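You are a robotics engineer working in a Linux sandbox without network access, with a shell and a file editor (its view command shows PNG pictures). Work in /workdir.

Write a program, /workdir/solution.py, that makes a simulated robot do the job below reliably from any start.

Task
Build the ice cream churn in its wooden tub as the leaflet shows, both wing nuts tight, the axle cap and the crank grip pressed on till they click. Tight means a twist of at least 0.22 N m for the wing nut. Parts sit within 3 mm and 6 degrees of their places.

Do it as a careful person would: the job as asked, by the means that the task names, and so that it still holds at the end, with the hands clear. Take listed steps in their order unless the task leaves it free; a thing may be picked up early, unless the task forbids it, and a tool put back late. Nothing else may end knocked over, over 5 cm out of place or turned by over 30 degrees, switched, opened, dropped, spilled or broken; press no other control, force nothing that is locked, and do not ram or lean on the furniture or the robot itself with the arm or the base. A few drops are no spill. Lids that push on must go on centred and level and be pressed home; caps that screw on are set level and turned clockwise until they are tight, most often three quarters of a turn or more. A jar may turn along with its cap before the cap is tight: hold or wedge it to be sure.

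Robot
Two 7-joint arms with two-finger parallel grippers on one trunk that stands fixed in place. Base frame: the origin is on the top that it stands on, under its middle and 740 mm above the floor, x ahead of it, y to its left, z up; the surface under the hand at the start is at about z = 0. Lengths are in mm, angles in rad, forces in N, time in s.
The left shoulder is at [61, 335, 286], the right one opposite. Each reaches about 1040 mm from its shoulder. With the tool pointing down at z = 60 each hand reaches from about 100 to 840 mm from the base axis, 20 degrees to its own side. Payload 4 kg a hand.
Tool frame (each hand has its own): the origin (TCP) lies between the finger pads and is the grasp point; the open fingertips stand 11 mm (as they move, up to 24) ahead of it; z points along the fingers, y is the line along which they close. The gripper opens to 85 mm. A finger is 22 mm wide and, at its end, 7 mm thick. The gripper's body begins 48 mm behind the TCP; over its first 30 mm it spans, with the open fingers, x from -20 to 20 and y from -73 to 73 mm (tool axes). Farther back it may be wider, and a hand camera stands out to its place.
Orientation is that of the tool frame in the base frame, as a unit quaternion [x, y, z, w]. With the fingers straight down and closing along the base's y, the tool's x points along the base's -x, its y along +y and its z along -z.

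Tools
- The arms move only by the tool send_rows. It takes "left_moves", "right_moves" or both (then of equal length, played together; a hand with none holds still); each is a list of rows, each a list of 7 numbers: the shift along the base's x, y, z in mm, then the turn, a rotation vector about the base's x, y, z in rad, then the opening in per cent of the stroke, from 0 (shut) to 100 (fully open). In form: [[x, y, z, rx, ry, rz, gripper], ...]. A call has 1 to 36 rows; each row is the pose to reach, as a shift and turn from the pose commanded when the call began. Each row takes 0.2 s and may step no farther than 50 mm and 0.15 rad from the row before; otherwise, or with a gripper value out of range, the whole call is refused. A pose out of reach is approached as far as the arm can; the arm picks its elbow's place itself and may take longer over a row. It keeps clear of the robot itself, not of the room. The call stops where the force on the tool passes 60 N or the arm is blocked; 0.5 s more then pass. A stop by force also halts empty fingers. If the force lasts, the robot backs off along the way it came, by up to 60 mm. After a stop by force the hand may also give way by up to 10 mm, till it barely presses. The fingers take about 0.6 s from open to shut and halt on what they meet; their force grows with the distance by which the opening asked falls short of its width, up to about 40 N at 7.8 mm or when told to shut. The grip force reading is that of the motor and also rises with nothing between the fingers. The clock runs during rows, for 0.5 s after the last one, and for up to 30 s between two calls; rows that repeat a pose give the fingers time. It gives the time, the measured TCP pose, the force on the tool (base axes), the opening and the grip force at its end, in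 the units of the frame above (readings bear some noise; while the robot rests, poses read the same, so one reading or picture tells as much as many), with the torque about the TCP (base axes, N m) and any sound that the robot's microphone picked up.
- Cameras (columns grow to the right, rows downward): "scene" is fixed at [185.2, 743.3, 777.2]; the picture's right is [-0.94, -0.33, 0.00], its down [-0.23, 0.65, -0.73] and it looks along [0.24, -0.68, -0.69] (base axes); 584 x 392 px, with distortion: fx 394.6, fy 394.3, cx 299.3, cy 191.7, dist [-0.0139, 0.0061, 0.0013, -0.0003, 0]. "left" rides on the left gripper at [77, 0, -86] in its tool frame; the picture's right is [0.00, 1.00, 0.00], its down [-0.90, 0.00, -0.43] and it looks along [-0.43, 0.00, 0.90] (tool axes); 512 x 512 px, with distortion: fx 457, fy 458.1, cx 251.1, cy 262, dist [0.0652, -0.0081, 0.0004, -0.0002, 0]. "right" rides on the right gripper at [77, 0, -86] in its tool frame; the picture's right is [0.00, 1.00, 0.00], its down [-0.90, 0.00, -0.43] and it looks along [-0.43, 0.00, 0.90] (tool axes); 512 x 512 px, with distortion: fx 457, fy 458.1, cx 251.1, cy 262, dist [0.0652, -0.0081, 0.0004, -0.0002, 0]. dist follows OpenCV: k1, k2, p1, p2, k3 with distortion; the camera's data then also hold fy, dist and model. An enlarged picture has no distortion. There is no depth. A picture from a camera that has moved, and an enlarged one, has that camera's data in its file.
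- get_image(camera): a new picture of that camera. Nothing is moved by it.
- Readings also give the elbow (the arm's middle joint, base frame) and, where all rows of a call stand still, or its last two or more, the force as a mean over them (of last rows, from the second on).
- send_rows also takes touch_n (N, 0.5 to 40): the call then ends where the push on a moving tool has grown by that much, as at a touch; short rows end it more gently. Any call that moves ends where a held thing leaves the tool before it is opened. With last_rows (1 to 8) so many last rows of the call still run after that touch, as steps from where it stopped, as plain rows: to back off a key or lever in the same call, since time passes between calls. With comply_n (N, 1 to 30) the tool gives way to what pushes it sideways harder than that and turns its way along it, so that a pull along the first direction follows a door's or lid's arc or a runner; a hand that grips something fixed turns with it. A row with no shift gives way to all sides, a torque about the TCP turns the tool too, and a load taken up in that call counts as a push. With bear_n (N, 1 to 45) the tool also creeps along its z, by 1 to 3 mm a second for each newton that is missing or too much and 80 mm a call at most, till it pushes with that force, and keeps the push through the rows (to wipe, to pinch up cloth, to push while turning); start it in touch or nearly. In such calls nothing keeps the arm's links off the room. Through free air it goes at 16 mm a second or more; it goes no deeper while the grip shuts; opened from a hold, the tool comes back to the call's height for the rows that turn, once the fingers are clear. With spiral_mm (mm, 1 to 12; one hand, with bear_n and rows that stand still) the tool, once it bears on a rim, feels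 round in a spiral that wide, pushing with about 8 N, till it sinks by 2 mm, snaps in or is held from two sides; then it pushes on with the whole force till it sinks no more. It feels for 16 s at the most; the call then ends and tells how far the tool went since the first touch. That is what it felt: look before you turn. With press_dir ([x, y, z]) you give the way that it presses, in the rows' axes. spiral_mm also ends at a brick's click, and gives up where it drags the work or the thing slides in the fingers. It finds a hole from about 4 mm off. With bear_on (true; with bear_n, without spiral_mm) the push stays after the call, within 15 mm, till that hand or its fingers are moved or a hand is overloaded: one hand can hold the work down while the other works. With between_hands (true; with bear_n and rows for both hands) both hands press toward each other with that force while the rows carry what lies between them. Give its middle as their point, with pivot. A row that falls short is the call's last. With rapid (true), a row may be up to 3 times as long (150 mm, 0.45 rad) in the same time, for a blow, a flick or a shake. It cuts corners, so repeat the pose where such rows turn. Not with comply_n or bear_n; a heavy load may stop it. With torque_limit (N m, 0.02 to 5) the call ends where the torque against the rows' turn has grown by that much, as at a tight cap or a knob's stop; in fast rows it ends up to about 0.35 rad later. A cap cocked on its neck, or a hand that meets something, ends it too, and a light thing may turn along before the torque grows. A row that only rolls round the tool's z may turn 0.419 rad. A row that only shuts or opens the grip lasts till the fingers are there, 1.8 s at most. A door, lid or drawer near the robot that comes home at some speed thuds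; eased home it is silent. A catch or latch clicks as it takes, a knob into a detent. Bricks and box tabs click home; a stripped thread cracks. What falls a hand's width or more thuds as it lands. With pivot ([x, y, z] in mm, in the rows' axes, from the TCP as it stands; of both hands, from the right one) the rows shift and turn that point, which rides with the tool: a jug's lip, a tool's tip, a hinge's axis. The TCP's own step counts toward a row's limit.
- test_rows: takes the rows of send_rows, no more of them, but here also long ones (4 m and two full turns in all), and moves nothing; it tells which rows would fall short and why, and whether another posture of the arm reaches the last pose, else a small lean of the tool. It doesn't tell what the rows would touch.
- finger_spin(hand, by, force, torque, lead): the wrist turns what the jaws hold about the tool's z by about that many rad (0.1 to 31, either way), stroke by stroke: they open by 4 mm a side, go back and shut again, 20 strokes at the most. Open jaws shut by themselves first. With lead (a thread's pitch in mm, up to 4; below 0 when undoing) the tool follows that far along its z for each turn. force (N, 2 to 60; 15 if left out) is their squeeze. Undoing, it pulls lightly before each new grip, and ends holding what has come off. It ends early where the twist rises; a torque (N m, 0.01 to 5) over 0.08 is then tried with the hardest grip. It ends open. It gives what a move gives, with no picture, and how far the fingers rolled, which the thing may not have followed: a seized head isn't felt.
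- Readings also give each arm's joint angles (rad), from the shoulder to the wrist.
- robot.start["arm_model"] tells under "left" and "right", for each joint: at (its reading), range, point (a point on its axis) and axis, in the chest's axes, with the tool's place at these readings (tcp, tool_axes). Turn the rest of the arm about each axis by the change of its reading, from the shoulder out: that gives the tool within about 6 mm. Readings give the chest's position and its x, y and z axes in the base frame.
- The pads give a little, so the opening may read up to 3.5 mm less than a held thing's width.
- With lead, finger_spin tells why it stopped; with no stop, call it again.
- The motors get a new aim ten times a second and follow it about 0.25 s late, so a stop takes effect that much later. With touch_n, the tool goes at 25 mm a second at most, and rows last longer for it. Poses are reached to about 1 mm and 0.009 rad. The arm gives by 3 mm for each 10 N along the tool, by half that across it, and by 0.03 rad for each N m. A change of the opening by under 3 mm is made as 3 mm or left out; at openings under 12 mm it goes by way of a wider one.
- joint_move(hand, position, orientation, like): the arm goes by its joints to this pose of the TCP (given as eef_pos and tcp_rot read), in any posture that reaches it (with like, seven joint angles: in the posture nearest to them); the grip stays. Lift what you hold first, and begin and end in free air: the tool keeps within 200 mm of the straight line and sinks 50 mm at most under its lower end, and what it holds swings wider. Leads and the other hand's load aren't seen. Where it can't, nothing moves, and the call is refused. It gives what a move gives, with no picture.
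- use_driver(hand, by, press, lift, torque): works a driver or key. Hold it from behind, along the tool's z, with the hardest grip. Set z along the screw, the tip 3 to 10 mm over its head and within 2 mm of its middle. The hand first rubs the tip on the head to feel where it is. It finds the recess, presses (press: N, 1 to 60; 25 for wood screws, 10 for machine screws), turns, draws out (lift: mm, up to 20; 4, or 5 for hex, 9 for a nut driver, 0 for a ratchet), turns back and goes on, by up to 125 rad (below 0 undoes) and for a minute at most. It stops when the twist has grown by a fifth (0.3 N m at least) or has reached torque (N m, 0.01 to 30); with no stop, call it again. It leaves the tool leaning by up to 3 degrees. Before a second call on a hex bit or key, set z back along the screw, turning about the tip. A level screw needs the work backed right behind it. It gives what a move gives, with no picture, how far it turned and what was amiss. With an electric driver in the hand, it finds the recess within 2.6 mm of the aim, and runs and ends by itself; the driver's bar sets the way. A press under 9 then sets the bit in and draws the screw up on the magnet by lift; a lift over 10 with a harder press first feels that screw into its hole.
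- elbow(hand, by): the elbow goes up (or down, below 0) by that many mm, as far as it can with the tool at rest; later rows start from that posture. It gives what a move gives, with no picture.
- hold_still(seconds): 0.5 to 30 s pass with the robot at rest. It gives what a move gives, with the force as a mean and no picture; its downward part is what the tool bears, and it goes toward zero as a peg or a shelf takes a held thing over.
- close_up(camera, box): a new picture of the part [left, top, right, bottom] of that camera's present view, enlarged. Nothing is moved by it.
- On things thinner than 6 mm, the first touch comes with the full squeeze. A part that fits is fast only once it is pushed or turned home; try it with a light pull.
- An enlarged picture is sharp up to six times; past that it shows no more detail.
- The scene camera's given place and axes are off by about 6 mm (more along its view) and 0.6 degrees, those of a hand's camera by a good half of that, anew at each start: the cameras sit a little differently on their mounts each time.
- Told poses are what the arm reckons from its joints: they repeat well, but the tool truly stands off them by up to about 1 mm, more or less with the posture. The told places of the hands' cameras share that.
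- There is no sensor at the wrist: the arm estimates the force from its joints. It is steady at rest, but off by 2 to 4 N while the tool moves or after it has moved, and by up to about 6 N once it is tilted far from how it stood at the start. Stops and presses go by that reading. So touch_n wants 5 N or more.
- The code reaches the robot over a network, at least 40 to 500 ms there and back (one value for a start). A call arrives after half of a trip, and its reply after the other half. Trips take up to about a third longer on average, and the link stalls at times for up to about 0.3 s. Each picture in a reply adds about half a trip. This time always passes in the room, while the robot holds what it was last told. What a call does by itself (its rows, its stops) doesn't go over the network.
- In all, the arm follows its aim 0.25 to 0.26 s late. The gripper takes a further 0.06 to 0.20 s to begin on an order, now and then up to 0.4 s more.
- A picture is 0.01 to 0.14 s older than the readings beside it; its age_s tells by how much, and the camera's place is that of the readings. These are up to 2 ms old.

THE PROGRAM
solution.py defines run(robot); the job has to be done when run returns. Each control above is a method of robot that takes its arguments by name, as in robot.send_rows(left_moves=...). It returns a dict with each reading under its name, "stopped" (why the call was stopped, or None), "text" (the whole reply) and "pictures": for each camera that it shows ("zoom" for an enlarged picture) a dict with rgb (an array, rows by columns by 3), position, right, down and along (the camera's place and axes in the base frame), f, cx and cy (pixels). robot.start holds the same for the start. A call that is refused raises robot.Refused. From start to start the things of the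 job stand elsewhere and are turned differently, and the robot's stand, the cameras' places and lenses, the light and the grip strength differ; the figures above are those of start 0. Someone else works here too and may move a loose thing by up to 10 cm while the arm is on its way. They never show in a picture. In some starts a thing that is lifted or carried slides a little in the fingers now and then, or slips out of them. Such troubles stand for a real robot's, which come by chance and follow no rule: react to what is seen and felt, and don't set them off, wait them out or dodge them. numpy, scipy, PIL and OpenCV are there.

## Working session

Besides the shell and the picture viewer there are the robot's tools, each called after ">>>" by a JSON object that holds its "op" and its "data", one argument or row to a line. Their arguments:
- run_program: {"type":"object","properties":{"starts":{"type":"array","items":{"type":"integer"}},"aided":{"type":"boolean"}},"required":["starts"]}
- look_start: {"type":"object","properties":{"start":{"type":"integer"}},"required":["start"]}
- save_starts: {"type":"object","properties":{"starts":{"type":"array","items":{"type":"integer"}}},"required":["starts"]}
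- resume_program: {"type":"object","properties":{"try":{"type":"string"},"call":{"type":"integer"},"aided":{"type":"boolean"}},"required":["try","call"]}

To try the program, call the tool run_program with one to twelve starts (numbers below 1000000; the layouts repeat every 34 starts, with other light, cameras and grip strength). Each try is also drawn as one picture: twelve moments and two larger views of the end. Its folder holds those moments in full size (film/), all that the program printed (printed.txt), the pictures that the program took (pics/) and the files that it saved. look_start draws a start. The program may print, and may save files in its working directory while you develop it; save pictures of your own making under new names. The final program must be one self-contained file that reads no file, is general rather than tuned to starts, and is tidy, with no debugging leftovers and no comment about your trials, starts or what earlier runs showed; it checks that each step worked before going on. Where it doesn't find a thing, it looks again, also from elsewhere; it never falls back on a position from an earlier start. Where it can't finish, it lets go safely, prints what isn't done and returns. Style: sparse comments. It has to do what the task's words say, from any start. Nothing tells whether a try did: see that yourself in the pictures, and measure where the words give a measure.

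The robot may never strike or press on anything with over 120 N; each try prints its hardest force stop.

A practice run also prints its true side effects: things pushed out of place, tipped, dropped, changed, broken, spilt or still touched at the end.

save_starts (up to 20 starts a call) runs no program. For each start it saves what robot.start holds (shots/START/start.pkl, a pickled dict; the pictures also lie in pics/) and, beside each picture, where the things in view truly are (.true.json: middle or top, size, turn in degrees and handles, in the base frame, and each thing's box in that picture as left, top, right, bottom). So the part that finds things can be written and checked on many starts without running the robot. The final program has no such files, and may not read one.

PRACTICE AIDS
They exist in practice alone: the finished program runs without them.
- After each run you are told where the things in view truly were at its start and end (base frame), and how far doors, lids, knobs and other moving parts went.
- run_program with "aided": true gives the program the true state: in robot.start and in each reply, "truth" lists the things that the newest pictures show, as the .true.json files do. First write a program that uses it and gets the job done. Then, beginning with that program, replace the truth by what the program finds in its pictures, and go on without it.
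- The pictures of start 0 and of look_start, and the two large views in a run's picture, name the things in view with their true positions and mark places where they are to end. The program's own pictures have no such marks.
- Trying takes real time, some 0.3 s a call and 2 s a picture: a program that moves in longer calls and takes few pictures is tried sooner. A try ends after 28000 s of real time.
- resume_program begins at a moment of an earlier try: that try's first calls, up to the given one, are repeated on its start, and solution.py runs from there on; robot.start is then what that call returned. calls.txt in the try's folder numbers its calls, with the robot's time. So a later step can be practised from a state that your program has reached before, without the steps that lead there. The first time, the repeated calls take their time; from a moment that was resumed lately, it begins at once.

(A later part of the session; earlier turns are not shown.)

```bash
cd /workdir; cat dev/p5_arm.py dev/p6_rig.py
```

```text
# ---------------------------------------------------------------- the arms

class Arm:
    """Kinematics of one arm, which works with its elbow straight up."""

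    def __init__(self, hand, start):
        model = start["arm_model"][hand]
        chest = pose(start["chest position"], np.transpose(start["chest axes"]))
        self.points = apply(chest, model["point"])
        self.axes = unit(model["axis"]) @ chest[:3, :3].T
        self.tool = chest @ pose(model["tcp"], Rotation.from_matrix(np.transpose(model["tool_axes"])).as_matrix())
        for k in reversed(range(7)):
            back = self.joint(k, -model["at"][k])
            self.points[k + 1:] = apply(back, self.points[k + 1:])
            self.axes[k + 1:] = self.axes[k + 1:] @ back[:3, :3].T
            self.tool = back @ self.tool
        self.low, self.high = np.transpose(model["range"]) + np.outer((1, -1), JOINT_MARGINS)
        self.root = flat(*self.points[0, :2], heading(self.axes[1]) - PI / 2, self.points[1, 2])
        self.signs = np.sign((self.axes @ self.root[:3, :3])[range(7), (2, 1, 2, 1, 2, 1, 2)])
        self.upper, self.fore, self.reach = np.diff([*self.points[1::2, 2], self.tool[2, 3]])
        self.offset = apply(inv(self.root), self.tool[:3, 3])[1]

    def joint(self, k, angle):
        T = turn(self.axes[k] * angle)
        T[:3, 3] = self.points[k] - T[:3, :3] @ self.points[k]
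        return T

    def place(self, q):
        """The tool's pose, and where shoulder, elbow and wrist are."""
        T, bends = np.eye(4), []
        for k in range(7):
            T = T @ self.joint(k, q[k])
            if k % 2:
                bends.append(apply(T, self.points[k]))
        return T @ self.tool, bends

    def solve(self, T):
        """The joint angles that put the tool at T, or None."""
        x, y, z = apply(inv(self.root), T[:3, 3] - self.reach * T[:3, 2])
        out = np.sqrt(max(x * x + y * y - self.offset ** 2, 0))
        cos = (out * out + z * z - self.upper ** 2 - self.fore ** 2) / (2 * self.upper * self.fore)
        if out < 80 or abs(cos) > 1:
            return None
        bearing, elbow = np.arctan2(y, x) - np.arctan2(self.offset, out), np.arccos(cos)
        lean = np.arctan2(out, z) - np.arctan2(self.fore * np.sin(elbow), self.upper + self.fore * cos)
        forearm = self.root @ turn(Z * bearing) @ turn(Y * (lean + elbow))
        R = forearm[:3, :3].T @ T[:3, :3] @ self.tool[:3, :3].T @ self.root[:3, :3]
        s = 1 if R[0, 2] > -0.3 * abs(R[1, 2]) else -1
        wrist = np.arctan2(s * R[1, 2], s * R[0, 2]), s * np.arccos(min(R[2, 2], 1)), np.arctan2(s * R[2, 1], -s * R[2, 0])
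        q = self.signs * (bearing, lean, 0, elbow, *wrist)
        return q if (q > self.low).all() and (q < self.high).all() and abs(q[5]) > 0.2 else None


JOINT_MARGINS = (0.1, 0.1, 0.1, 0.1, 0.1, 0.08, 0.2)

def other(hand):
    return HANDS[hand == "left"]


def finger_tip(width):
    """How far the fingertips stand ahead of the TCP at this opening."""
    return np.sqrt(57.15 ** 2 - (width / 2 - 4.9) ** 2) - 32.44


@functools.cache
def gripper_balls(width):
    """Balls (x, y, z, radius) in the tool frame that fill the gripper, its camera and the wrist."""
    half, tip = width / 2, finger_tip(width)
    finger = [(x, half + 3.5, tip - back, 4) for x in (-7.5, 0, 7.5) for back in (4, 11, 18)]
    finger += [(x, half + out, tip - back, r) for x in (-6, 6) for out, back, r in ((6, 26, 7), (10, 35, 10))]
    finger += [(0, half + 15, tip - 48, 16), (0, 42 + half / 3, -64, 18), (0, 24, -68, 21), (0, 20, -100, 38)]
    body = [(0, 0, -68, 21), (75, 0, -95, 28), (45, 0, -110, 28), (0, 0, -135, 42), (0, 0, -185, 78), (0, 0, -260, 50)]
    return np.r_[finger, np.multiply(finger, (1, -1, 1, 1)), body]


def moved_balls(T, balls):
    return np.c_[apply(T, balls[:, :3]), balls[:, 3]]


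def strung(a, b, r, count):
    return raised(np.linspace(a, b, count), r)


TRUNK = np.r_[strung((0, 0, 0), (0, 0, 70), 50, 4), strung((-90, 0, 110), (50, 0, 110), 38, 7),
              strung((-50, 0, 130), (-150, 0, 850), 28, 26), [(-170, 0, 950, 110)]]
FOLDED = np.array([0, -0.3, 0, 0.5, 0, 1.2, 0])
STROKE = 85.2


class Rig:
    """The two arms, moved clear of all that is known to stand in the room."""

    def __init__(self, robot):
        self.robot, self.now, self.tools = robot, {}, {}
        self.note(robot.start)
        self.arms = {h: Arm(h, robot.start) for h in HANDS}
        self.lens = {h: robot.start["pictures"][h] for h in HANDS}
        self.told_mount = {h: inv(self.tool(h)) @ pose(p["position"], self.axes_of(p)) for h, p in self.lens.items()}
        self.mount = dict(self.told_mount)
        self.opening = {h: STROKE for h in HANDS}
        columns = [strung(a.root[:3, 3] * (1, 1, 0), a.root[:3, 3], 56, 8) for a in self.arms.values()]
        idle = {h: np.r_[self.arm_balls(h, FOLDED), strung(*self.arms[h].place(FOLDED)[1][:2], 66, 10)] for h in HANDS}
        self.fixed = {h: np.concatenate([TRUNK, *columns, idle[other(h)]]) for h in HANDS}
        self.folded = set()
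        self.things = []
        self.wall = None
        self.aimed = {h: self.tool(h)[:3, 3] for h in HANDS}
        self.hand, self.heard = HANDS[0], ""
        self.held = self.hold = self.squeezed = None

    def call(self, name, **arguments):
        try:
            reply = getattr(self.robot, name)(**arguments)
        except self.robot.Refused as refusal:
            raise Refused(f"{name} was refused: {refusal}")
        self.note(reply)
        self.heard += str(reply.get("heard") or "")
        if self.held and (self.width(self.hand) < 0.45 * self.squeezed or "left the tool" in (reply["stopped"] or "")):
            part, self.held = self.held, None
            part.T, self.aimed[self.hand] = self.load, self.tool(self.hand)[:3, 3]
            raise Lost(f"the {part.name} left the fingers")
        return reply

    def note(self, reply):
        self.now = reply
        for hand in HANDS:
            self.tools[hand] = pose(reply[hand + "_eef_pos"], Rotation.from_quat(reply[hand + "_tcp_rot"]).as_matrix())

    def tool(self, hand):
        return self.tools[hand]

    def joints(self, hand):
        return np.array(self.now[hand + "_joint angles"])

    def width(self, hand):
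        return self.now[hand + "_grip_width"]

    def push(self, hand):
        return self.now[hand + "_wrist_force"][2]

    def twist(self, hand):
        return self.now[hand + "_ft_torque"][2]

    @property
    def clicked(self):
        return "snap" in self.heard or "click" in self.heard

    @staticmethod
    def axes_of(picture):
        return Rotation.from_matrix(np.c_[picture["right"], picture["down"], picture["along"]]).as_matrix()

    @property
    def load(self):
        """The pose of the held part."""
        return self.tool(self.hand) @ self.hold

    def scenery(self, *but):
        """Shapes and poses of all known things that are not in the hand."""
        return [(t.shape, t.T) for t in self.things if t.T is not None and t is not self.held and t not in but]

    def in_sight(self, *but):
        """The scenery and the held part."""
        return self.scenery(*but) + ([(self.held.shape, self.load)] if self.held else [])

    def clearance(self, hand, balls, but=(), floor=0.0):
        """The least distance of these balls from the room, the trunk and the other arm."""
        centres, radii = balls[:, :3], balls[:, 3]
        gap = min((centres[:, 2] - radii).min() - floor, 60.0)
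        if self.wall is not None:
            gap = min(gap, (-apply(inv(self.wall), centres)[:, 1] - radii).min())
        fixed = self.fixed[hand]
        gap = min(gap, (cdist(centres, fixed[:, :3]) - radii[:, None] - fixed[:, 3]).min())
        for shape, T in self.scenery(*but):
            local = apply(inv(T), centres)
            near = np.linalg.norm(local - np.clip(local, *shape.box), axis=1) - radii < gap
            if near.any():
                gap = min(gap, (shape.tree.query(local[near])[0] - radii[near]).min())
        return gap

    def arm_balls(self, hand, q, opening=STROKE):
        T, (shoulder, elbow, wrist) = self.arms[hand].place(q)
        links = strung((shoulder + elbow) / 2, elbow, 58, 5), strung(elbow, wrist, 56, 7)
        return np.concatenate([*links, moved_balls(T, gripper_balls(round(opening)))])

    def way_clearance(self, hand, stops):
        """The least clearance of the arm and its load between these postures."""
        balls = []
        for a, b in zip(stops, stops[1:] + stops[-1:]):
            count = int(abs(b - a) @ (40, 40, 25, 30, 15, 15, 5)) + 1
            for q in np.linspace(a, b, count, endpoint=False):
                balls.append(self.arm_balls(hand, q, max(self.width(hand), self.opening[hand])))
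                if self.held:
                    balls.append(raised(apply(self.arms[hand].place(q)[0] @ self.hold, self.held.shape.sparse), 3))
        return self.clearance(hand, np.concatenate(balls))

    def can_pass(self, hand, tools, gap):
        """Whether the arm can go straight from one of these poses to the next."""
        stops = [self.arms[hand].solve(T) for T in tools]
        if any(q is None for q in stops) or any(abs(a - b).max() > 1.5 for a, b in zip(stops, stops[1:])):
            return False
        return self.way_clearance(hand, stops) > gap

    def lifted(self, hand, q, level):
        """A posture with the tool higher up: straight up if it can be, else drawn in or raised by the shoulder."""
        arm = self.arms[hand]
        T = arm.place(q)[0]
        inward, rise = (arm.root - T)[:3, 3] * (1, 1, 0), level - T[2, 3]
        swung = np.clip(q - arm.signs * (0, min(rise / norm(inward), 0.6), 0, 0, 0, 0, 0), arm.low, arm.high)
        for back in (0, 30, 60, 100, 150, 220):
            higher = arm.solve(pose(unit(inward) * back + Z * rise) @ T)
            if higher is not None and abs(higher - q).max() < 1.6:
                return max((higher, swung), key=lambda p: self.way_clearance(hand, [q, p])) if back else higher
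        return swung

    def detour(self, hand, start, goal, gap):
        """A way through postures picked at random, grown from both ends."""
        arm, random, trees = self.arms[hand], np.random.default_rng(0), ([[start]], [[goal]])
        for side in (0, 1) * 400:
            near = trees[side][random.integers(len(trees[side]))]
            q = np.clip(near[-1] + random.normal(0, 0.2, 7) * (1, 1, 0, 1, 1, 1, 1), arm.low, arm.high)
            if self.way_clearance(hand, [near[-1], q]) > gap:
                trees[side].append([*near, q])
                far = min(trees[1 - side], key=lambda path: norm(path[-1] - q))
                if self.way_clearance(hand, [q, far[-1]]) > gap:
                    return [*near, q, *far[::-1]][::-1 if side else 1]
        raise Trouble("there is no clear way")

    def route(self, hand, start, goal):
        """The lowest way between two postures that keeps well clear."""
        wanted = min(30, *(self.way_clearance(hand, [q]) - 3 for q in (start, goal)))
        low = min(self.arms[hand].place(q)[0][2, 3] for q in (start, goal))
        best = -np.inf, None
        for rise in (0, 50, 100, 160, 230, 320, 420):
            stops = [self.lifted(hand, q, low + rise) for q in (start, goal) if self.arms[hand].place(q)[0][2, 3] < low + rise]
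            stops = [start, *stops, goal]
            gap = self.way_clearance(hand, stops)
            if gap >= wanted:
                return stops
            best = max(best, (gap, stops), key=lambda option: option[0])
        return best[1] if best[0] >= min(wanted, 5) else self.detour(hand, start, goal, min(wanted, 5))

    def swing(self, hand, start, goal):
        """A joint move, in pieces where the tool would stray, an outstretched arm would lag, or the robot refuses."""
        arm = self.arms[hand]
        path = np.array([arm.place(q)[0][:3, 3] for q in np.linspace(start, goal, 9)])
        strays = np.linalg.norm(path - np.linspace(path[0], path[-1], 9), axis=1).max() > 130
        sinks = path[:, 2].min() < path[[0, -1], 2].min() - 25
        lags = norm((arm.place(start)[1][2] - arm.root[:3, 3])[:2]) > 650 and start[1] - goal[1] > 0.12
        T = arm.place(goal)[0]
        if not (strays or sinks or lags):
            with contextlib.suppress(Refused):
                quaternion = Rotation.from_matrix(T[:3, :3]).as_quat().tolist()
                self.call("joint_move", hand=hand, position=T[:3, 3].tolist(), orientation=quaternion, like=goal.tolist())
                self.aimed[hand] = T[:3, 3]
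                return self.check_move(hand)
        if abs(goal - start).max() > 0.12:
            self.swing(hand, start, (start + goal) / 2)
            self.swing(hand, (start + goal) / 2, goal)
        else:
            self.glide(hand, T, touch_n=20)
            self.check_move(hand)

    def check_move(self, hand):
        if reason := self.now["stopped"]:
            self.call("hold_still", seconds=1.5)
            self.aimed[hand] = self.tool(hand)[:3, 3]
            raise Trouble(f"the arm {reason}")

    def go(self, hand, goal):
        for q in self.route(hand, self.joints(hand), goal)[1:]:
            if abs(q - self.joints(hand)).max() > 0.004:
                self.swing(hand, self.joints(hand), q)

    def fold(self, hand):
        if hand not in self.folded:
            self.go(hand, np.r_[FOLDED[:6], np.clip(self.joints(hand)[6], -2.8, 2.8)])
            self.folded.add(hand)

    def travel(self, hand, T):
        """Takes the tool to T through free air, with the other arm folded away."""
        goal = self.arms[hand].solve(T)
        if goal is None:
            raise Trouble("a pose is out of reach")
        self.fold(other(hand))
        self.folded.discard(hand)
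        self.hand = hand
        self.go(hand, goal)

    def rows(self, hand, rows, **options):
        """Plays rows of shifts and turns, and keeps count of the commanded position."""
        percent = float(np.clip(100 * self.opening[hand] / STROKE, 0, 100))
        origin, step = self.aimed[hand], np.array(rows[-1][:3], float)
        self.call("send_rows", **{hand + "_moves": [[*map(float, row), percent] for row in rows]}, **options)
        if self.now["stopped"]:
            step = unit(step) * (unit(step) @ (self.tool(hand)[:3, 3] - origin))
        self.aimed[hand] = origin + step

    def glide(self, hand, T, pace=25.0, **options):
        """Takes the tool to T along a straight line; of the arm's present miss, half is taken to last."""
        here = self.tool(hand)
        origin = here[:3, 3] + np.clip((self.aimed[hand] - here[:3, 3]) / 2, -1.2, 1.2)
        step = np.r_[T[:3, 3] - origin, rotvec(T @ inv(here))]
        count = min(int(max(norm(step[:3]) / pace, norm(step[3:]) / 0.12)) + 1, 36)
        self.rows(hand, np.linspace(0, step, count + 1)[1:], **options)

    def roll(self, hand, angle, pace, rise=0.0, **options):
        """Turns the tool about the upright."""
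        self.rows(hand, np.linspace(0, (0, 0, rise, 0, 0, angle), int(abs(angle) / pace) + 2)[1:], **options)

    def set_fingers(self, hand, opening):
        self.opening[hand] = opening
        self.rows(hand, np.zeros((1, 6)))

    def lift_clear(self, hand):
        """Raises the hand and its load straight up till they are clear of all things, as far as the arm reaches."""
        start = goal = self.tool(hand)
        for rise in (10, 20, 30, 50, 80, 110, 140, 170, 200):
            q = self.arms[hand].solve(shift(z=rise) @ start)
            if q is None:
                break
            goal = shift(z=rise) @ start
            if rise >= 30 and self.way_clearance(hand, [q]) > 9:
                break
        self.glide(hand, goal, pace=10, touch_n=20)
        self.check_move(hand)

    def camera_at(self, hand, tool):
        """The hand's camera as it would see from this tool pose."""
        lens, width = self.lens[hand], self.width(hand)
        blockers = [(FINGER, tool @ turn(Z * a) @ shift(0, width / 2, finger_tip(width))) for a in (0, PI)]
        return Camera(tool @ self.mount[hand], lens["f"], (lens["cx"], lens["cy"]), lens["rgb"].shape[1::-1], blockers)

    def view(self, hand, around=None):
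        """A picture from the hand's camera, enlarged round the given points if there are any."""
        if around is None:
            picture = self.robot.get_image(camera=hand)["pictures"][hand]
        else:
            camera = self.camera_at(hand, self.tool(hand))
            full = camera.size.min()
            uv = np.clip(camera.project(around), 0, full)
            side = int(np.clip(1.15 * np.ptp(uv, axis=0).max() + 20, full / 5, full))
            left, top = (int(c) for c in np.clip((uv.min(0) + uv.max(0) - side) / 2, 0, full - side))
            picture = self.robot.close_up(camera=hand, box=[left, top, left + side, top + side])["pictures"]["zoom"]
        # The camera's axes are told with more digits than the tool's.
        self.tools[hand] = pose(self.tool(hand)[:3, 3], self.axes_of(picture) @ self.told_mount[hand][:3, :3].T)
        camera = self.camera_at(hand, self.tool(hand))
        return View(picture, camera.T, camera.blockers)

    def vantage(self, hand, eye, target, roll=0.0):
        """The tool pose that looks from eye to target, with the picture's top away from the arm's base."""
        along = unit(np.subtract(target, eye))
        right = unit(np.cross(along, way(heading(eye - self.arms[hand].root[:3, 3]) + roll)))
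        return pose(eye, np.c_[right, np.cross(along, right), along]) @ inv(self.mount[hand])
```

```bash
cd /workdir; cat dev/p7_plan.py dev/p8_scout.py
```

```text
# ---------------------------------------------------------------- planning

# A part goes down to its seat in the tub through one or two mouths. A mouth belongs to a host, lies at
# some height and is entered when the part is at another; size is how much of the host to look at there.
Step = collections.namedtuple("Step", "kind seat mouths")
Mouth = collections.namedtuple("Mouth", "host height entry size play keyed", defaults=[False])
SHAFT, AXLE, STUD = Mouth(PADDLE, 188, 188, 13, 0.6), Mouth(BRIDGE, 211, 211, 10, 0.8), Mouth(TUB, 180, 183, 8, 0.8)
POCKET, TEETH = Mouth(TUB, 75, 75, 0, 1.5), Mouth(BRIDGE, 188, 188, 0, 0)
# Pressing the grip onto a crank that overhangs would lever the crank off. So the crank goes on half a turn
# back, where it sags onto the small gear, and is cranked forward at the end; what it drives starts back as well.
SAG, LAG = about((15, 0, 0), Y * 0.085), PI / 3
STEPS = (
    Step(BLOCK, shift(0, 66, 12), [POCKET]),
    Step(BLOCK, shift(0, -66, 12), [POCKET]),
    Step(CAN, shift(0, 0, 12), [Mouth(TUB, 22, 22, 0, 1.2)]),
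    Step(PADDLE, flat(0, 0, LAG, 16.5), [Mouth(CAN, 140, 140, 50, 3), Mouth(CAN, 22, 23, 0, 1.0)]),
    Step(COVER, shift(0, 0, 134), [SHAFT._replace(entry=182, play=1.2), Mouth(CAN, 140, 140, 50, 1.0)]),
    Step(BRIDGE, shift(0, 0, 160), [Mouth(TUB, 188, 188, 0, 2), Mouth(TUB, 180, 180, 0, 0.8)]),
    Step(NUT, shift(112, 0, 170), [STUD]),
    Step(NUT, shift(-112, 0, 170), [STUD]),
    Step(BUSH, shift(0, 0, 160), [SHAFT, Mouth(BRIDGE, 170, 170, 10, 0.7)]),
    Step(SMALL_GEAR, flat(0, 0, LAG, 178), [SHAFT._replace(keyed=True)]),
    Step(LARGE_GEAR, shift(48, 0, 178), [AXLE, TEETH]),
    Step(CRANK, flat(48, 0, PI, 192), [AXLE._replace(size=0), Mouth(LARGE_GEAR, 200, 200, 16, 0.7, True)]),
    Step(GRIP, shift(-14, 0, 200), [Mouth(CRANK, 222, 222, 10, 0.7)]),
    Step(CAP, shift(48, 0, 200), [AXLE]),
)
Plan = collections.namedtuple("Plan", "cost hand width grasp start goals")
WIDE, LOOSE = 16, 8
SLIGHT_TILTS = (0, 0.06, 0.15)
ALL_TILTS = (0, 0.15, 0.35, 0.6, 0.8, 1.0, 1.3, 1.55, 1.9, 2.2, 2.5, 2.8, 3.1)


def grasp_of(pinch, T, flip, tilt, floor=0.0):
    """The tool's pose on a part that rests at T, its fingertips just clear of what it rests on."""
    line = T @ pose(pinch.middle) @ turn(Z * (pinch.heading - PI / 2)) @ turn(X * pinch.slope)
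    tool = line @ turn(Z * flip) @ turn(Y * (PI + tilt)) @ shift(z=pinch.depth)
    x, y, z, height = tool[2]
    low = max(0.0, floor + 1.5 + 11 * abs(x) + (pinch.width + WIDE + 14) / 2 * abs(y) - height) / max(1 - y * y, 0.1)
    return inv(T) @ tool @ shift(low * x * (1 - 0.9 * z), 0, low * (z + 0.9 * x * x) - finger_tip(pinch.width))


def is_handy(tool):
    return abs(tool[2, 1]) < 0.8 and tool[2, 2] < -0.2


def headroom(balls):
    """How far a gripper is above the table, with a margin for all but the fingers."""
    return (balls[:, 2] - balls[:, 3] - 4 * (balls[:, 3] > 9)).min()


def fits(shape, pinch, grasp):
    """Whether the open gripper is clear of a part, and its pads will meet the part at the pinch."""
    balls = moved_balls(grasp, gripper_balls(round(pinch.width + WIDE)))
    if (shape.tree.query(balls[:, :3])[0] - balls[:, 3]).min() < 0.5:
        return False
    x, y, z = apply(inv(grasp), shape.skin).T
    between = y[(abs(x) < 11) & (z < finger_tip(pinch.width) - 1.5) & (abs(y) < pinch.width / 2 + 8)]
    return len(between) > 0 and np.ptp(between) > pinch.width - 3.5


def relabel(kind, T, like):
    """The same pose, turned by the part's symmetry to be as near as it can to another."""
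    angle = yaw_of(inv(T) @ like)
    return T @ turn(Z * (angle - wrap(angle, kind.period) if kind.period else angle))


class Planner:
    """Chooses hands, grasps and, for parts that can't go straight to their seats, stops on the table."""

    def __init__(self, rig):
        self.rig = rig
        self.ground = None
        self.shunned = []

    def stance(self, hand, but, tool, opening, back, rise):
        """How awkward it is to stand at a tool pose and to come to it, and the joint angles there."""
        rig, arm = self.rig, self.rig.arms[hand]
        q = arm.solve(tool) if is_handy(tool) else None
        nearby = [] if q is None else [arm.solve(tool @ shift(z=-back)), arm.solve(shift(z=rise) @ tool)]
        if q is None or any(p is None or abs(p - q).max() > 1.2 for p in nearby):
            return None
        balls = np.concatenate([rig.arm_balls(hand, q, opening), rig.arm_balls(hand, nearby[0], opening)])
        gap = rig.clearance(hand, balls, but, floor=-60)
        if gap < 1.5 or headroom(balls) < 0:
            return None
        strain = np.maximum(0.6 - np.minimum(q - arm.low, arm.high - q), 0).sum()
        failures = sum(abs(T - tool)[:3, :3].max() < 0.3 and norm((T - tool)[:3, 3]) < 10 for T in self.shunned)
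        return 3 * strain + 0.3 * max(0, 12 - gap) + 2 * angle_between(tool[:3, 2], -Z) + 12 * abs(tool[2, 1]) + 4 * failures, q

    def takes(self, part, T, tilt, pinches, hands=HANDS):
        """The ways to take a part from pose T at one tilt: a plan with no goal yet, and the joint angles."""
        shape = part.shape
        for (rank, pinch), flip, side in itertools.product(enumerate(pinches), (0, PI), {tilt, -tilt}):
            grasps = [(T @ S, grasp_of(pinch, T @ S, flip, side, shape.bottom(T))) for S in part.kind.turns]
            grasps = [(S, grasp) for S, grasp in grasps if is_handy(S @ grasp) and fits(shape, pinch, grasp)]
            for hand in hands:
                starts = [(S, grasp, self.stance(hand, [part], S @ grasp, pinch.width + WIDE, 45, 30)) for S, grasp in grasps]
                extra = 0.3 * min(rank, 2) + 1.5 * (hand != self.rig.hand)
                for S, grasp, (cost, q) in sorted((s for s in starts if s[2]), key=lambda s: s[2][0])[:3]:
                    yield Plan(cost + extra, hand, pinch.width, grasp, S, []), q

    def ends(self, part, take, goals, rise):
        """The plans that bring a part from one way of taking it to each of these poses."""
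        plan, start = take
        for goal in goals:
            if stance := self.stance(plan.hand, [part], goal @ plan.grasp, plan.width + LOOSE, 24, rise):
                yield plan._replace(cost=plan.cost + stance[0] + 0.3 * abs(stance[1] - start).max(), goals=[goal, *goals])

    def best(self, part, T, goals, rise, tilts, pinches, hands=HANDS):
        """The best hand and grasp to take a part from pose T to one of these poses."""
        for tilt in tilts if goals else ():
            plans = [plan for take in self.takes(part, T, tilt, pinches, hands) for plan in self.ends(part, take, goals, rise)]
            if plans:
                return min(plans, key=lambda plan: plan.cost)
        return None

    def spots(self, part):
        """Open places among those where things have stood, the handiest first."""
        rig, extent = self.rig, min(np.linalg.norm(part.shape.skin[:, :2], axis=1).max(), 50)
        grid = np.mgrid[tuple(map(slice, self.ground.min_bound, self.ground.max_bound, (30, 30)))].reshape(2, -1).T
        rated = []
        for spot in grid[self.ground.find_simplex(grid) >= 0]:
            balls = np.array([[*spot, 20, extent + 10], [*spot, 120, 50]])
            room = rig.clearance(rig.hand, balls, but=[part], floor=-200)
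            reach = sum(max(0, abs(norm(spot - arm.root[:2, 3]) - 470) - 110) for arm in rig.arms.values())
            if room > 0:
                rated.append((0.15 * reach - room, *spot))
        spots = []
        for _, *spot in sorted(rated):
            if all(norm(np.subtract(spot, known)) > 100 for known in spots):
                spots.append(spot)
        return spots[:7]

    def placings(self, part, spot, rest, period):
        """Poses in which a part can rest at a spot, clear of other things."""
        poses = [flat(*spot, yaw) @ rest for yaw in np.arange(0, period - 0.01, PI / 6)] or [flat(*spot, 0) @ rest]
        skins = [raised(apply(T, part.shape.sparse), 0) for T in poses]
        return [T for T, skin in zip(poses, skins) if self.rig.clearance(self.rig.hand, skin, [part], -200) > 12]

    def screwing_hands(self):
        """The elbow swings wide while the wrist rolls, so a hand near the wall must not do that."""
        return [h for h in HANDS if -apply(inv(self.rig.wall), self.rig.arms[h].root[:3, 3])[1] > 480]

    def steady(self, part, places, yaws, along):
        """The best hand and grasp to hold an upright round part and take it through these places without a turn."""
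        pinch, options = part.kind.holds[0], []
        for hand, tilt, yaw in itertools.product(HANDS, (0, 0.15, -0.15, 0.35, -0.35), yaws):
            grasp = turn(Z * yaw) @ grasp_of(pinch, part.T, PI / 2, tilt)
            stances = [self.stance(hand, [part, *along], pose(at) @ grasp, pinch.width + WIDE, 30, 10) for at in places]
            if all(stances):
                options.append((max(cost for cost, _ in stances) + 1.5 * (hand != self.rig.hand), hand, grasp))
        if not options:
            raise Trouble(f"the {part.name} is out of reach")
        return min(options, key=lambda option: option[0])[1:]

    def to_seat(self, part, T, step, seat):
        if lean_of(T) > 0.1:
            return None
        seats = [seat @ S for S in part.kind.turns]
        rise = step.mouths[0].entry - step.seat[2, 3] + 12
        if part.kind is NUT:
            return self.best(part, T, seats, rise, (0,), NUT.holds, self.screwing_hands())
        return self.best(part, T, seats, rise, SLIGHT_TILTS, part.kind.holds)

    def to_stop(self, part, step, seat):
        """A move to a place from which the part can go to its seat, or else can be stood up."""
        kind, spots = part.kind, self.spots(part)
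        tilts = sorted(ALL_TILTS, key=lambda tilt: abs(tilt - lean_of(part.T) / 2))
        for spot in spots if lean_of(part.T) < 2 else ():
            standing = [T for T in self.placings(part, spot, np.eye(4), kind.period) if self.to_seat(part, T, step, seat)]
            if plan := self.best(part, part.T, [T @ S for T in standing for S in kind.turns], 30, tilts, kind.holds + kind.spare):
                return plan
        return self.to_tip(part, spots)

    def to_tip(self, part, spots):
        """A move that leaves a fallen part so that it tips over to be as near to upright as it can."""
        shape, pinches, options = part.shape, part.kind.holds + part.kind.spare, []
        takes = [take for tilt in ALL_TILTS for take in self.takes(part, part.T, tilt, pinches)]
        for take, lean, side in itertools.product(takes, np.arange(-1.0, 1.2, 0.125), (0, -0.4, 0.4, -0.7, 0.7)):
            T = turn(X * side) @ turn(Y * (PI + lean)) @ inv(take[0].grasp)
            T = shape.grounded(pose(-apply(T, shape.middle)) @ T)
            drop = max(0.0, 0.5 - headroom(moved_balls(T @ take[0].grasp, gripper_balls(round(take[0].width + LOOSE)))))
            if drop < 8 and (not side or take[0].width < 12):
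                farther = turn(unit(swing(Z, T[:3, 2])) * 0.25) @ T
                rest, worst = shape.settled(T), shape.settled(farther)
                cost = 3 * lean_of(rest) + 2 * lean_of(worst) + 1.5 * norm(rotvec(rest @ inv(T)))
                options.append((cost + 0.3 * drop + abs(side) + 0.15 * take[0].cost, take, shift(z=drop) @ T))
        for _, take, T in sorted(options, key=lambda option: option[0])[:300]:
            for spot in spots[:3]:
                plans = sorted(self.ends(part, take, self.placings(part, spot, T, 2 * PI), 30), key=lambda plan: plan.cost)
                if plans:
                    return max(plans, key=lambda plan: self.prospect(part, shape.settled(plan.goals[0])))
        raise Trouble(f"the {part.name} can't be taken from where it is")

    def prospect(self, part, T):
        """Whether a part that lies at T can be taken from well behind its top, so as to be stood up."""
        takes = self.takes(part, T, max(0.0, lean_of(T) - 0.9), part.kind.holds + part.kind.spare)
        return next(takes, None) is not None

# ---------------------------------------------------------------- finding things

FRONT = np.array([400.0, 0, 0])
NEAR_FIELDS = [(-250, 170), (-250, -140), (250, -140), (250, 170)]
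FAR_FIELDS = [(0, -220), (-400, 0), (0, 220), (400, 0), (-420, 280), (-420, -280), (420, -280), (420, 280), (0, 0)]
BY_SIZE = (BRIDGE, CRANK, BLOCK, CAN, COVER, SMALL_GEAR, BUSH, GRIP, LARGE_GEAR, CAP, PADDLE, NUT)


class Scout:
    """Finds the tub and the parts with the hands' cameras."""

    def __init__(self, rig):
        self.rig = rig
        self.tub, self.leaflet = Thing(TUB), Thing(LEAFLET)
        self.parts = [Thing(step.kind) for step in STEPS]
        self.tub.seat = np.eye(4)
        self.calibrated = set()
        rig.things = [self.tub, self.leaflet, *self.parts]

    def look_down(self, target, height, roll=0.0):
        """Takes a camera to where it sees the target from above, and tells whether it could."""
        rig = self.rig
        hands = [rig.hand] if rig.held else [rig.hand, other(rig.hand)]
        options = sorted(itertools.product((0, 0.15, 0.35, 0.55, 0.75), hands), key=lambda o: o[0] + 0.3 * (o[1] != rig.hand))
        for back, hand in options:
            for aim in (FRONT, rig.arms[hand].root[:3, 3]):
                T = rig.vantage(hand, target + height * (Z + back * way(heading(aim - target))), target, roll)
                if rig.can_pass(hand, [T], 20):
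                    rig.travel(hand, T)
                    return True
        return False

    def find_tub(self):
        rig = self.rig
        for aside in (0, -150, 150):
            rig.travel(rig.hand, rig.vantage(rig.hand, FRONT + (0, 20, 700), FRONT + aside * Y))
            view = rig.view(rig.hand)
            free = uncovered(view, [], rig.fixed[rig.hand])
            found = [locate(view, TUB, np.eye(4), view.on_plane(uv, TUB.blob[1]), 45) for uv in patches(view, TUB, free, 4)]
            score, T = max(found, key=lambda f: f[0], default=(0, None))
            if score > 0.7 * TUB.clarity:
                self.tub.T = T
                return
        raise Trouble("the tub is not to be seen")

    def find_leaflet(self):
        """The leaflet stands behind the tub, before the wall; that tells the tub's back from its front."""
        rig = self.rig
        sides = sorted((self.tub.T, self.tub.T @ turn(Z * PI)), key=lambda T: -T[0, 1])
        for roll, T in itertools.product((0, 0.6), sides):
            look = rig.vantage(rig.hand, FRONT + (0, 20, 650), apply(T, (0, 390, 130)), roll)
            if rig.can_pass(rig.hand, [look], 20):
                rig.travel(rig.hand, look)
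                rest = turn(Z * (yaw_of(T) - 0.35))
                score, found = search(rig.view(rig.hand), LEAFLET.shape, rest, 0.7, apply(T, (0, 385, 0)), 130)
                if score > 0.7 * LEAFLET.clarity:
                    self.tub.T, self.leaflet.T, rig.wall = T, found, T @ shift(y=500)
                    return
        raise Trouble("the leaflet is not to be seen")

    def move_churn(self, change):
        for thing in self.rig.things:
            if thing.seat is not None:
                thing.T = change @ thing.T

    def calibrate(self, hand):
        """Finds how the camera sits on its hand, from pictures of the tub."""
        rig, views, tools = self.rig, [], []
        if hand in self.calibrated:
            return
        centre = apply(self.tub.T, (0, 0, 80))
        outward = turn(Z * heading(centre - rig.arms[hand].root[:3, 3]))
        for roll in sorted((-1.8, 0, 1.8), key=lambda roll: roll * rig.joints(hand)[6]):
            poses = (pose(centre) @ outward @ turn(Y * (PI - lean)) @ turn(Z * (PI + roll)) @ shift(40, 0, -270)
                     for lean in (0, 0.15, 0.3, 0.5, 0.7, -0.2))
            T = next((T for T in poses if rig.can_pass(hand, [T], 20)), None)
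            if T is not None:
                rig.travel(hand, T)
                views.append(rig.view(hand))
                tools.append(rig.tool(hand))
        if len(views) < 2:
            raise Trouble("the tub can't be looked at")
        error, T = calibrate(views, tools, self.tub.T, rig.scenery(self.tub))
        rig.mount[hand] = rig.mount[hand] @ error
        self.move_churn(T @ inv(self.tub.T))
        self.calibrated.add(hand)

    def measure_tub(self):
        """Finds the tub again from above, after it may have moved."""
        rig, tub = self.rig, self.tub
        for roll in (0, 1.2, -1.2):
            if self.look_down(apply(tub.T, (0, 0, 100)), 360, roll):
                view, others = rig.view(rig.hand), rig.in_sight(tub)
                T = refine([view], TUB.shape, tub.T, ON_TABLE, 5.0, others)
                score = view.score(TUB.shape, T, others)
                if score < 0.7 * TUB.clarity:
                    score, T = search(view, TUB.shape, np.eye(4), PI, tub.T[:3, 3], 110, rig.in_sight(*rig.things))
                if score > 0.6 * TUB.clarity:
                    return self.move_churn(relabel(TUB, T, tub.T) @ inv(tub.T))
        raise Trouble("the tub is not to be seen")

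    def confirm(self, part, poses):
        """The score and pose of a part in an enlarged picture, the best of these guesses at one place."""
        rig, kind = self.rig, part.kind
        points = np.concatenate([apply(T, kind.shape.sparse) for T in poses])
        view, others = rig.view(rig.hand, np.r_[points - 8, points + 8]), rig.scenery()
        found = [locate(view, kind, T, apply(T, kind.shape.middle), 5 + 3 * (len(poses) > 1), others, strict=True) for T in poses]
        score, T = max(found, key=lambda f: f[0])
        points = apply(T, kind.shape.sparse)
        apart = rig.clearance(rig.hand, raised(points, 0), floor=-200)
        doubt = sum(norm(points.mean(0) - place) < 15 for place in part.mirages)
        return (score - 0.1 * doubt) * (apart > 0.5), T

    def scan(self, parts, fallen):
        """Looks for these parts in the present view; fallen ones may rest in any way."""
        rig = self.rig
        view = rig.view(rig.hand)
        for part in sorted(parts, key=lambda part: BY_SIZE.index(part.kind)):
            kind, others, places = part.kind, rig.scenery(), []
            rests = kind.rests if fallen or kind is GRIP else kind.rests[:1]
            heights = [min(kind.blob[1], 0.7 * apply(rest, kind.shape.sparse)[:, 2].max()) for rest in rests]
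            radius = 4 + 0.15 * np.ptp(kind.shape.box, axis=0).max()
            for uv in patches(view, kind, uncovered(view, others, rig.fixed[rig.hand]), 8 if kind is NUT else 3):
                found = [locate(view, kind, rest, view.on_plane(uv, z), radius, others) for rest, z in zip(rests, heights)]
                if found := [f for f in found if f[0] > 0.35 * kind.clarity]:
                    places.append((max(score for score, _ in found), [T for _, T in found]))
            places.sort(key=lambda place: -place[0])
            score, T = max((self.confirm(part, poses) for _, poses in places[:4]), key=lambda f: f[0], default=(0, None))
            if score > 0.78 * kind.clarity:
                part.T = T @ about((0, 0, 5), X * PI) if kind is SMALL_GEAR and T[2, 2] < 0 else T

    def find(self, parts):
        """Looks for parts till all are found: round the place where one was lost, then over the whole table."""
        near = parts[0].last_seen
        fields = [] if near is None else [(near * (1, 1, 0), 380, roll, True) for roll in (0, 1.5)]
        fields += [(apply(self.tub.T, (*at, 0)), 560, 0, near is not None) for at in NEAR_FIELDS]
        fields += [(apply(self.tub.T, (*at, 0)), 450, 0.8, True) for at in FAR_FIELDS + NEAR_FIELDS]
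        for target, height, roll, fallen in fields:
            if self.look_down(target, height, roll):
                self.scan([part for part in parts if part.T is None], fallen)
            if all(part.T is not None for part in parts):
                return
        raise NotFound("not found: " + ", ".join(part.name for part in parts if part.T is None))

    def survey(self):
        self.find_tub()
        self.find_leaflet()
        self.calibrate(self.rig.hand)
        self.find(self.parts)
```

```bash
cd /workdir; sed -n 1,290p dev/p9_job.py
```

```text
# ---------------------------------------------------------------- the job

PECKS = [(0, 0), (0, 0)] + [(1, k * PI / 2) for k in (0, 2, 1, 3)] + [(1.7, k * PI / 4) for k in (1, 5, 3, 7, 0, 4, 2, 6)]
PITCH = 1.25
STUD_REACH = 690
PUSH_FITS = (CAP, GRIP)
ROCKING = (-0.38, 0.16, -0.08, 0.025)


class Job:
    def __init__(self, robot):
        self.rig = Rig(robot)
        self.scout, self.planner = Scout(self.rig), Planner(self.rig)
        self.tub = self.scout.tub

    def built(self, kind):
        return next((t for t in self.rig.things if t.kind is kind and t.seat is not None), None)

    # ---- taking and leaving parts

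    def approach(self, part, plan):
        """Brings the open fingers round a part, which is measured twice on the way."""
        rig, hand, kind = self.rig, plan.hand, part.kind
        self.scout.calibrate(hand)
        part.T, opening = plan.start, plan.width + WIDE
        self.planner.shunned.append(part.T @ plan.grasp)
        if opening < rig.width(hand):
            rig.set_fingers(hand, opening)
        rig.opening[hand] = opening
        tool = part.T @ plan.grasp
        looks = (tool @ shift(-x, 0, -z) for z in (110, 85, 60) for x in (45, 20, 0))
        rig.travel(hand, next((T for T in looks if rig.can_pass(hand, [T, tool @ shift(z=-45)], 4)), tool @ shift(z=-45)))
        others = rig.scenery(part)
        first = rig.view(hand, part.surroundings(14))
        score, T = locate(first, kind, part.T, part.middle, 12, others)
        if score < 0.55 * kind.clarity:
            raise Missed(f"the {part.name} is not where it was")
        part.T = relabel(kind, T, part.T)
        if not self.planner.stance(hand, [part], part.T @ plan.grasp, opening, 40, 15):
            raise Trouble(f"the {part.name} needs another grasp")
        rig.glide(hand, part.T @ plan.grasp @ shift(z=-42))
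        rig.check_move(hand)
        second = rig.view(hand, part.surroundings(8))
        T = refine([first, second], part.shape, part.T, (5, 5, 1, 0, 0, 0.1), 2.0, others)
        if second.score(part.shape, T, others) < 0.35 * kind.clarity:
            raise Missed(f"the {part.name} is not where it was")
        part.T = shift(z=part.T[2, 3] - T[2, 3]) @ T
        rig.glide(hand, part.T @ plan.grasp, pace=6, touch_n=12)
        if rig.now["stopped"]:
            raise Missed(f"the fingers met something at the {part.name}")

    def pick(self, part, plan):
        rig, hand = self.rig, plan.hand
        self.approach(part, plan)
        hold = inv(rig.tool(hand)) @ part.T
        hold[1, 3] = inv(plan.grasp)[1, 3]
        rig.set_fingers(hand, 0)
        if not max(1.5, plan.width - 6) < rig.width(hand) < plan.width + 4:
            raise Missed(f"the fingers missed the {part.name}")
        rig.held, rig.hold, rig.squeezed = part, hold, rig.width(hand)
        self.planner.shunned.pop()
        rig.lift_clear(hand)
        self.measure_hold()

    def measure_hold(self):
        """Measures how the held part sits in the fingers, where it may have slid or swung."""
        rig, part = self.rig, self.rig.held
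        points = apply(rig.load, part.shape.sparse)
        view = rig.view(rig.hand, np.r_[points - 6, points + 6])
        frame = rig.tool(rig.hand) @ shift(z=finger_tip(rig.width(rig.hand)) - 4)
        score, T = fit_hold(view, part.shape, rig.load, frame)
        if score < 0.3 * part.kind.clarity:
            raise Unclear(f"it is not clear how the {part.name} sits in the fingers")
        rig.hold = inv(rig.tool(rig.hand)) @ T

    def lower(self, T, pace):
        """Lowers the held part to T unless it meets something, and tells how far above T it is."""
        rig = self.rig
        rig.glide(rig.hand, T @ inv(rig.hold), pace=pace, touch_n=7)
        return rig.load[2, 3] - T[2, 3]

    def release(self):
        rig = self.rig
        rig.held.T, rig.held = rig.load, None
        self.back_off()

    def back_off(self):
        rig, hand = self.rig, self.rig.hand
        rig.set_fingers(hand, max(rig.opening[hand], min(rig.width(hand) + LOOSE, STROKE)))
        rig.glide(hand, rig.tool(hand) @ shift(z=-24), pace=10)

    def put_down(self, goals):
        """Leaves the held part on the table in one of these poses, the first if it can."""
        rig, hand, part = self.rig, self.rig.hand, self.rig.held
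        stances = [(self.planner.stance(hand, [part], T @ inv(rig.hold), rig.width(hand) + LOOSE, 24, 30), T) for T in goals]
        costs = [(stance[0] + (T is not goals[0]), T) for stance, T in stances if stance]
        if not costs:
            raise Trouble(f"there is no place for the {part.name}")
        goal = min(costs, key=lambda option: option[0])[1]
        rig.travel(hand, shift(z=30) @ goal @ inv(rig.hold))
        with contextlib.suppress(Unclear):
            self.measure_hold()
        if self.lower(shift(z=6) @ goal, 5) < 15:
            self.lower(shift(z=-2) @ goal, 1.5)
        self.release()
        part.T = goal
        rig.lift_clear(hand)

    def set_aside(self):
        """Leaves the held part anywhere: upright if that can be done, else as it hangs."""
        rig, part = self.rig, self.rig.held
        rig.lift_clear(rig.hand)
        spots = self.planner.spots(part)
        hanging = part.shape.grounded(pose(rot=rig.load[:3, :3]))
        for rest in (np.eye(4), hanging):
            goals = [T for spot in spots for T in self.planner.placings(part, spot, rest, 2 * PI)]
            if any(self.planner.stance(rig.hand, [part], T @ inv(rig.hold), rig.width(rig.hand) + LOOSE, 24, 30) for T in goals):
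                break
        self.put_down(goals)

    # ---- putting parts in

    def seat_by(self, step, mouth):
        """Where a part belongs, going by one of its mouths."""
        hosts = mouth.host, next((m.host for m in step.mouths if m.keyed), TUB)
        seat, keyed = (host.T @ inv(host.seat) @ step.seat for host in map(self.built, hosts))
        return seat @ turn(Z * yaw_of(inv(seat) @ keyed))

    def entry(self, step, mouth, spin, rise=0.0):
        """The pose of a part as it comes to a mouth, or some way before that."""
        return self.seat_by(step, mouth) @ shift(z=mouth.entry - step.seat[2, 3] + rise) @ spin

    def feature(self, step, mouth):
        """The host of a mouth, the mouth's middle, and the piece of the host that shows where it is."""
        host = self.built(mouth.host)
        middle = apply(inv(host.seat), (*step.seat[:2, 3], mouth.height))
        return host, apply(host.T, middle), host.shape.near(middle, mouth.size or 130)

    def lookout(self, step, spin):
        """A tool pose near the seat from which the mouth shows past the held part, and its height over the mouth."""
        rig, hand, first = self.rig, self.rig.hand, step.mouths[0]
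        host, _, piece = self.feature(step, next((m for m in step.mouths if m.size), first))
        points = apply(host.T, piece.edges[::len(piece.edges) // 40 + 1, :3])
        best = -np.inf, None, None
        for rise, x, y in itertools.product((22, 12, 35, 55, 85, 120, 150), (55, 30, 0, -40), (0, 45, -45)):
            over = self.entry(step, first, spin, rise) @ inv(rig.hold)
            look = over @ shift(-x, y)
            merit = -0.002 * (2 * abs(rise - 22) + abs(x - 55) + abs(y))
            if merit + 1 > best[0]:
                merit += rig.camera_at(hand, look).sees(points, [(rig.held.shape, look @ rig.hold), *rig.scenery(host)]).mean()
                if merit > best[0] and rig.can_pass(hand, [look, over], 6):
                    best = merit, look, rise
        if best[1] is None:
            raise Trouble("there is no room over the seat")
        return best[1:]

    def track_churn(self):
        """Brings the churn's pose up to date from where the hand is."""
        rig, anchor = self.rig, self.built(BRIDGE) or self.tub
        view, others = rig.view(rig.hand), rig.in_sight(anchor)
        T = refine([view], anchor.shape, anchor.T, (3, 3, 0, 0, 0, 0.001 if anchor is self.tub else 0.01), 5.0, others)
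        if view.score(anchor.shape, T, others) < 0.35 * anchor.kind.clarity:
            raise Trouble("the tub is not where it was")
        self.scout.move_churn(T @ inv(anchor.T))

    def aim(self, step, spin):
        """Brings the held part over its seat, and measures on the way where the mouths are."""
        rig, hand = self.rig, self.rig.hand
        look, rise = self.lookout(step, spin)
        rig.travel(hand, look)
        self.measure_hold()
        self.track_churn()
        for mouth in step.mouths:
            if mouth.size:
                host, middle, piece = self.feature(step, mouth)
                view = rig.view(hand, middle + (mouth.size + 5) * np.r_[np.eye(3), -np.eye(3)])
                yaws = np.linspace(-0.8, 0.7, 16) if mouth.keyed or mouth.host is PADDLE else [0]
                score, T = pinpoint(view, piece, host.T, middle, yaws, rig.in_sight(host))
                if score > 0.25:
                    host.T = T
        rig.glide(hand, self.entry(step, step.mouths[0], spin, rise) @ inv(rig.hold))
        rig.check_move(hand)
        self.measure_hold()

    def enter(self, step, mouth, spin):
        """Lowers the held part into a mouth; where it meets the rim, it tries again a little aside."""
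        rig, hand = self.rig, self.rig.hand
        entry = self.entry(step, mouth, spin)
        if rig.load[2, 3] > entry[2, 3] + 7 and not any(self.lower(entry @ shift(z=4), 5) < 2.5 for _ in range(3)):
            raise Trouble("something is in the way")
        if mouth.play:
            asides = [pose(mouth.play * r * way(yaw_of(rig.tool(hand)) + a)) for r, a in PECKS]
        else:
            asides = [about(entry[:3, 3], Z * a) for a in (0, 0.04, -0.04, 0.08, -0.08, 0.12, -0.12, 0.16)]
        if rig.held.kind is BUSH and mouth.host is BRIDGE:
            twist = about(entry[:3, 3], Z * 0.7 * np.sign(rig.joints(hand)[6] * rig.arms[hand].signs[6]))
            asides[2:] = [aside @ twist for aside in asides[:10]]
        for k, aside in enumerate(asides):
            if k:
                rig.glide(hand, aside @ entry @ shift(z=3) @ inv(rig.hold), pace=2)
            if self.lower(aside @ entry @ shift(z=-4.5), 1.5) < 2:
                return
        raise Trouble(f"the {rig.held.name} does not go in")

    def settle(self, step):
        """Lowers the held part the rest of the way, easing it to and fro if it sticks."""
        rig = self.rig
        _, _, axis, at = self.seat_by(step, step.mouths[-1])[:3].T
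        seat = pose(axis * (at[2] - rig.load[2, 3])) @ rig.load
        short = 5.0 if step.kind in PUSH_FITS else 2.5
        for k, (r, a) in enumerate(PECKS[:6]):
            if k:
                rig.glide(rig.hand, shift(z=2) @ rig.tool(rig.hand))
            if self.lower(shift(z=-1.5) @ pose(0.7 * r * way(a)) @ seat, 3) < 1.5 + short:
                return
        if rig.load[2, 3] > at[2] + short + 3:
            raise Trouble(f"the {rig.held.name} does not go home")

    def line_up(self, step, spin):
        """Turns the held part, and what is geared to it, into line with its seat."""
        rig = self.rig
        off = yaw_of(inv(rig.load) @ self.tub.T @ step.seat @ spin)
        if abs(off) > 0.03:
            rig.glide(rig.hand, shift(z=0.8) @ about(rig.load[:3, 3], Z * off) @ rig.tool(rig.hand))

    def insert(self, step, spin):
        rig = self.rig
        for tries_left in (2, 1, 0):
            try:
                self.aim(step, spin)
                rig.heard = ""
                for mouth in step.mouths:
                    self.enter(step, mouth, spin)
                if step.kind is NUT:
                    return self.start_thread()
                self.settle(step)
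                if step.kind in (SMALL_GEAR, LARGE_GEAR, CRANK):
                    self.line_up(step, spin)
                return
            except Trouble as trouble:
                if not (tries_left and rig.held):
                    raise
                report(trouble)
                rig.lift_clear(rig.hand)
                self.scout.measure_tub()

    def measure(self, part, yaws=(0,)):
        """The score of a part close before the hand, whose pose is brought up to date."""
        view, others = self.rig.view(self.rig.hand, part.surroundings(6)), self.rig.scenery(part)
        T = max((part.T @ turn(Z * yaw) for yaw in yaws), key=lambda T: view.score(part.shape, T, others, slack=1.0))
        part.T = refine([view], part.shape, T, (1.5, 1.5, 1, 0.02, 0.02, 0.1), 3.0, others)
        return view.score(part.shape, part.T, others)

    def inspect(self, part, step):
        """Checks that a part that was let go sits in its seat, and counts it as built in."""
        seat, sag = self.seat_by(step, step.mouths[-1]), SAG if part.kind is CRANK else np.eye(4)
        part.T, part.seat = part.T @ sag, None
        if self.measure(part) < 0.3 * part.kind.clarity:
            raise Lost(f"the {part.name} is not in its seat")
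        miss, pushed = inv(seat) @ part.T @ inv(sag), part.kind in PUSH_FITS
        if norm(miss[:2, 3]) > 4 or miss[2, 3] > (9 if pushed else 4) or lean_of(miss) > 0.1:
            raise Trouble(f"the {part.name} does not sit right")
        part.seat = step.seat
        part.T = relabel(part.kind, seat @ flat(*miss[:2, 3] * pushed, yaw_of(miss)), self.tub.T @ step.seat) @ sag

    # ---- wing nuts

    def stroke_start(self, at, hold):
        """The heading of a nut from which the wrist best makes a clockwise half turn."""
        def strain(yaw):
            ends = [self.rig.arms[self.rig.hand].solve(pose(at) @ turn(Z * (yaw - a)) @ inv(hold)) for a in (0, PI / 2, PI)]
            return np.inf if any(q is None for q in ends) else max(abs(q[6]) for q in ends)

        return min(np.arange(0, 2 * PI, 0.1), key=strain)

    def start_thread(self):
        """Sets the held nut on its stud, gives it half a turn and tries it with a light pull."""
        rig, hand = self.rig, self.rig.hand
        self.lower(shift(z=-3) @ rig.load, 1)
        rig.roll(hand, -PI, 0.16, -PITCH / 2, torque_limit=0.6)
        before, height = rig.push(hand), rig.load[2, 3]
        rig.glide(hand, shift(z=4) @ rig.tool(hand), pace=0.8, touch_n=7)
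        if not rig.now["stopped"] and before - rig.push(hand) < 5:
            raise Trouble("the wing nut did not take the thread")
        rig.glide(hand, shift(z=height - rig.load[2, 3]) @ rig.tool(hand))

    def feels_tight(self, slack):
        """Turns on in small steps, and tells whether the twist comes to about twice what is asked."""
        rig, twists = self.rig, []
```

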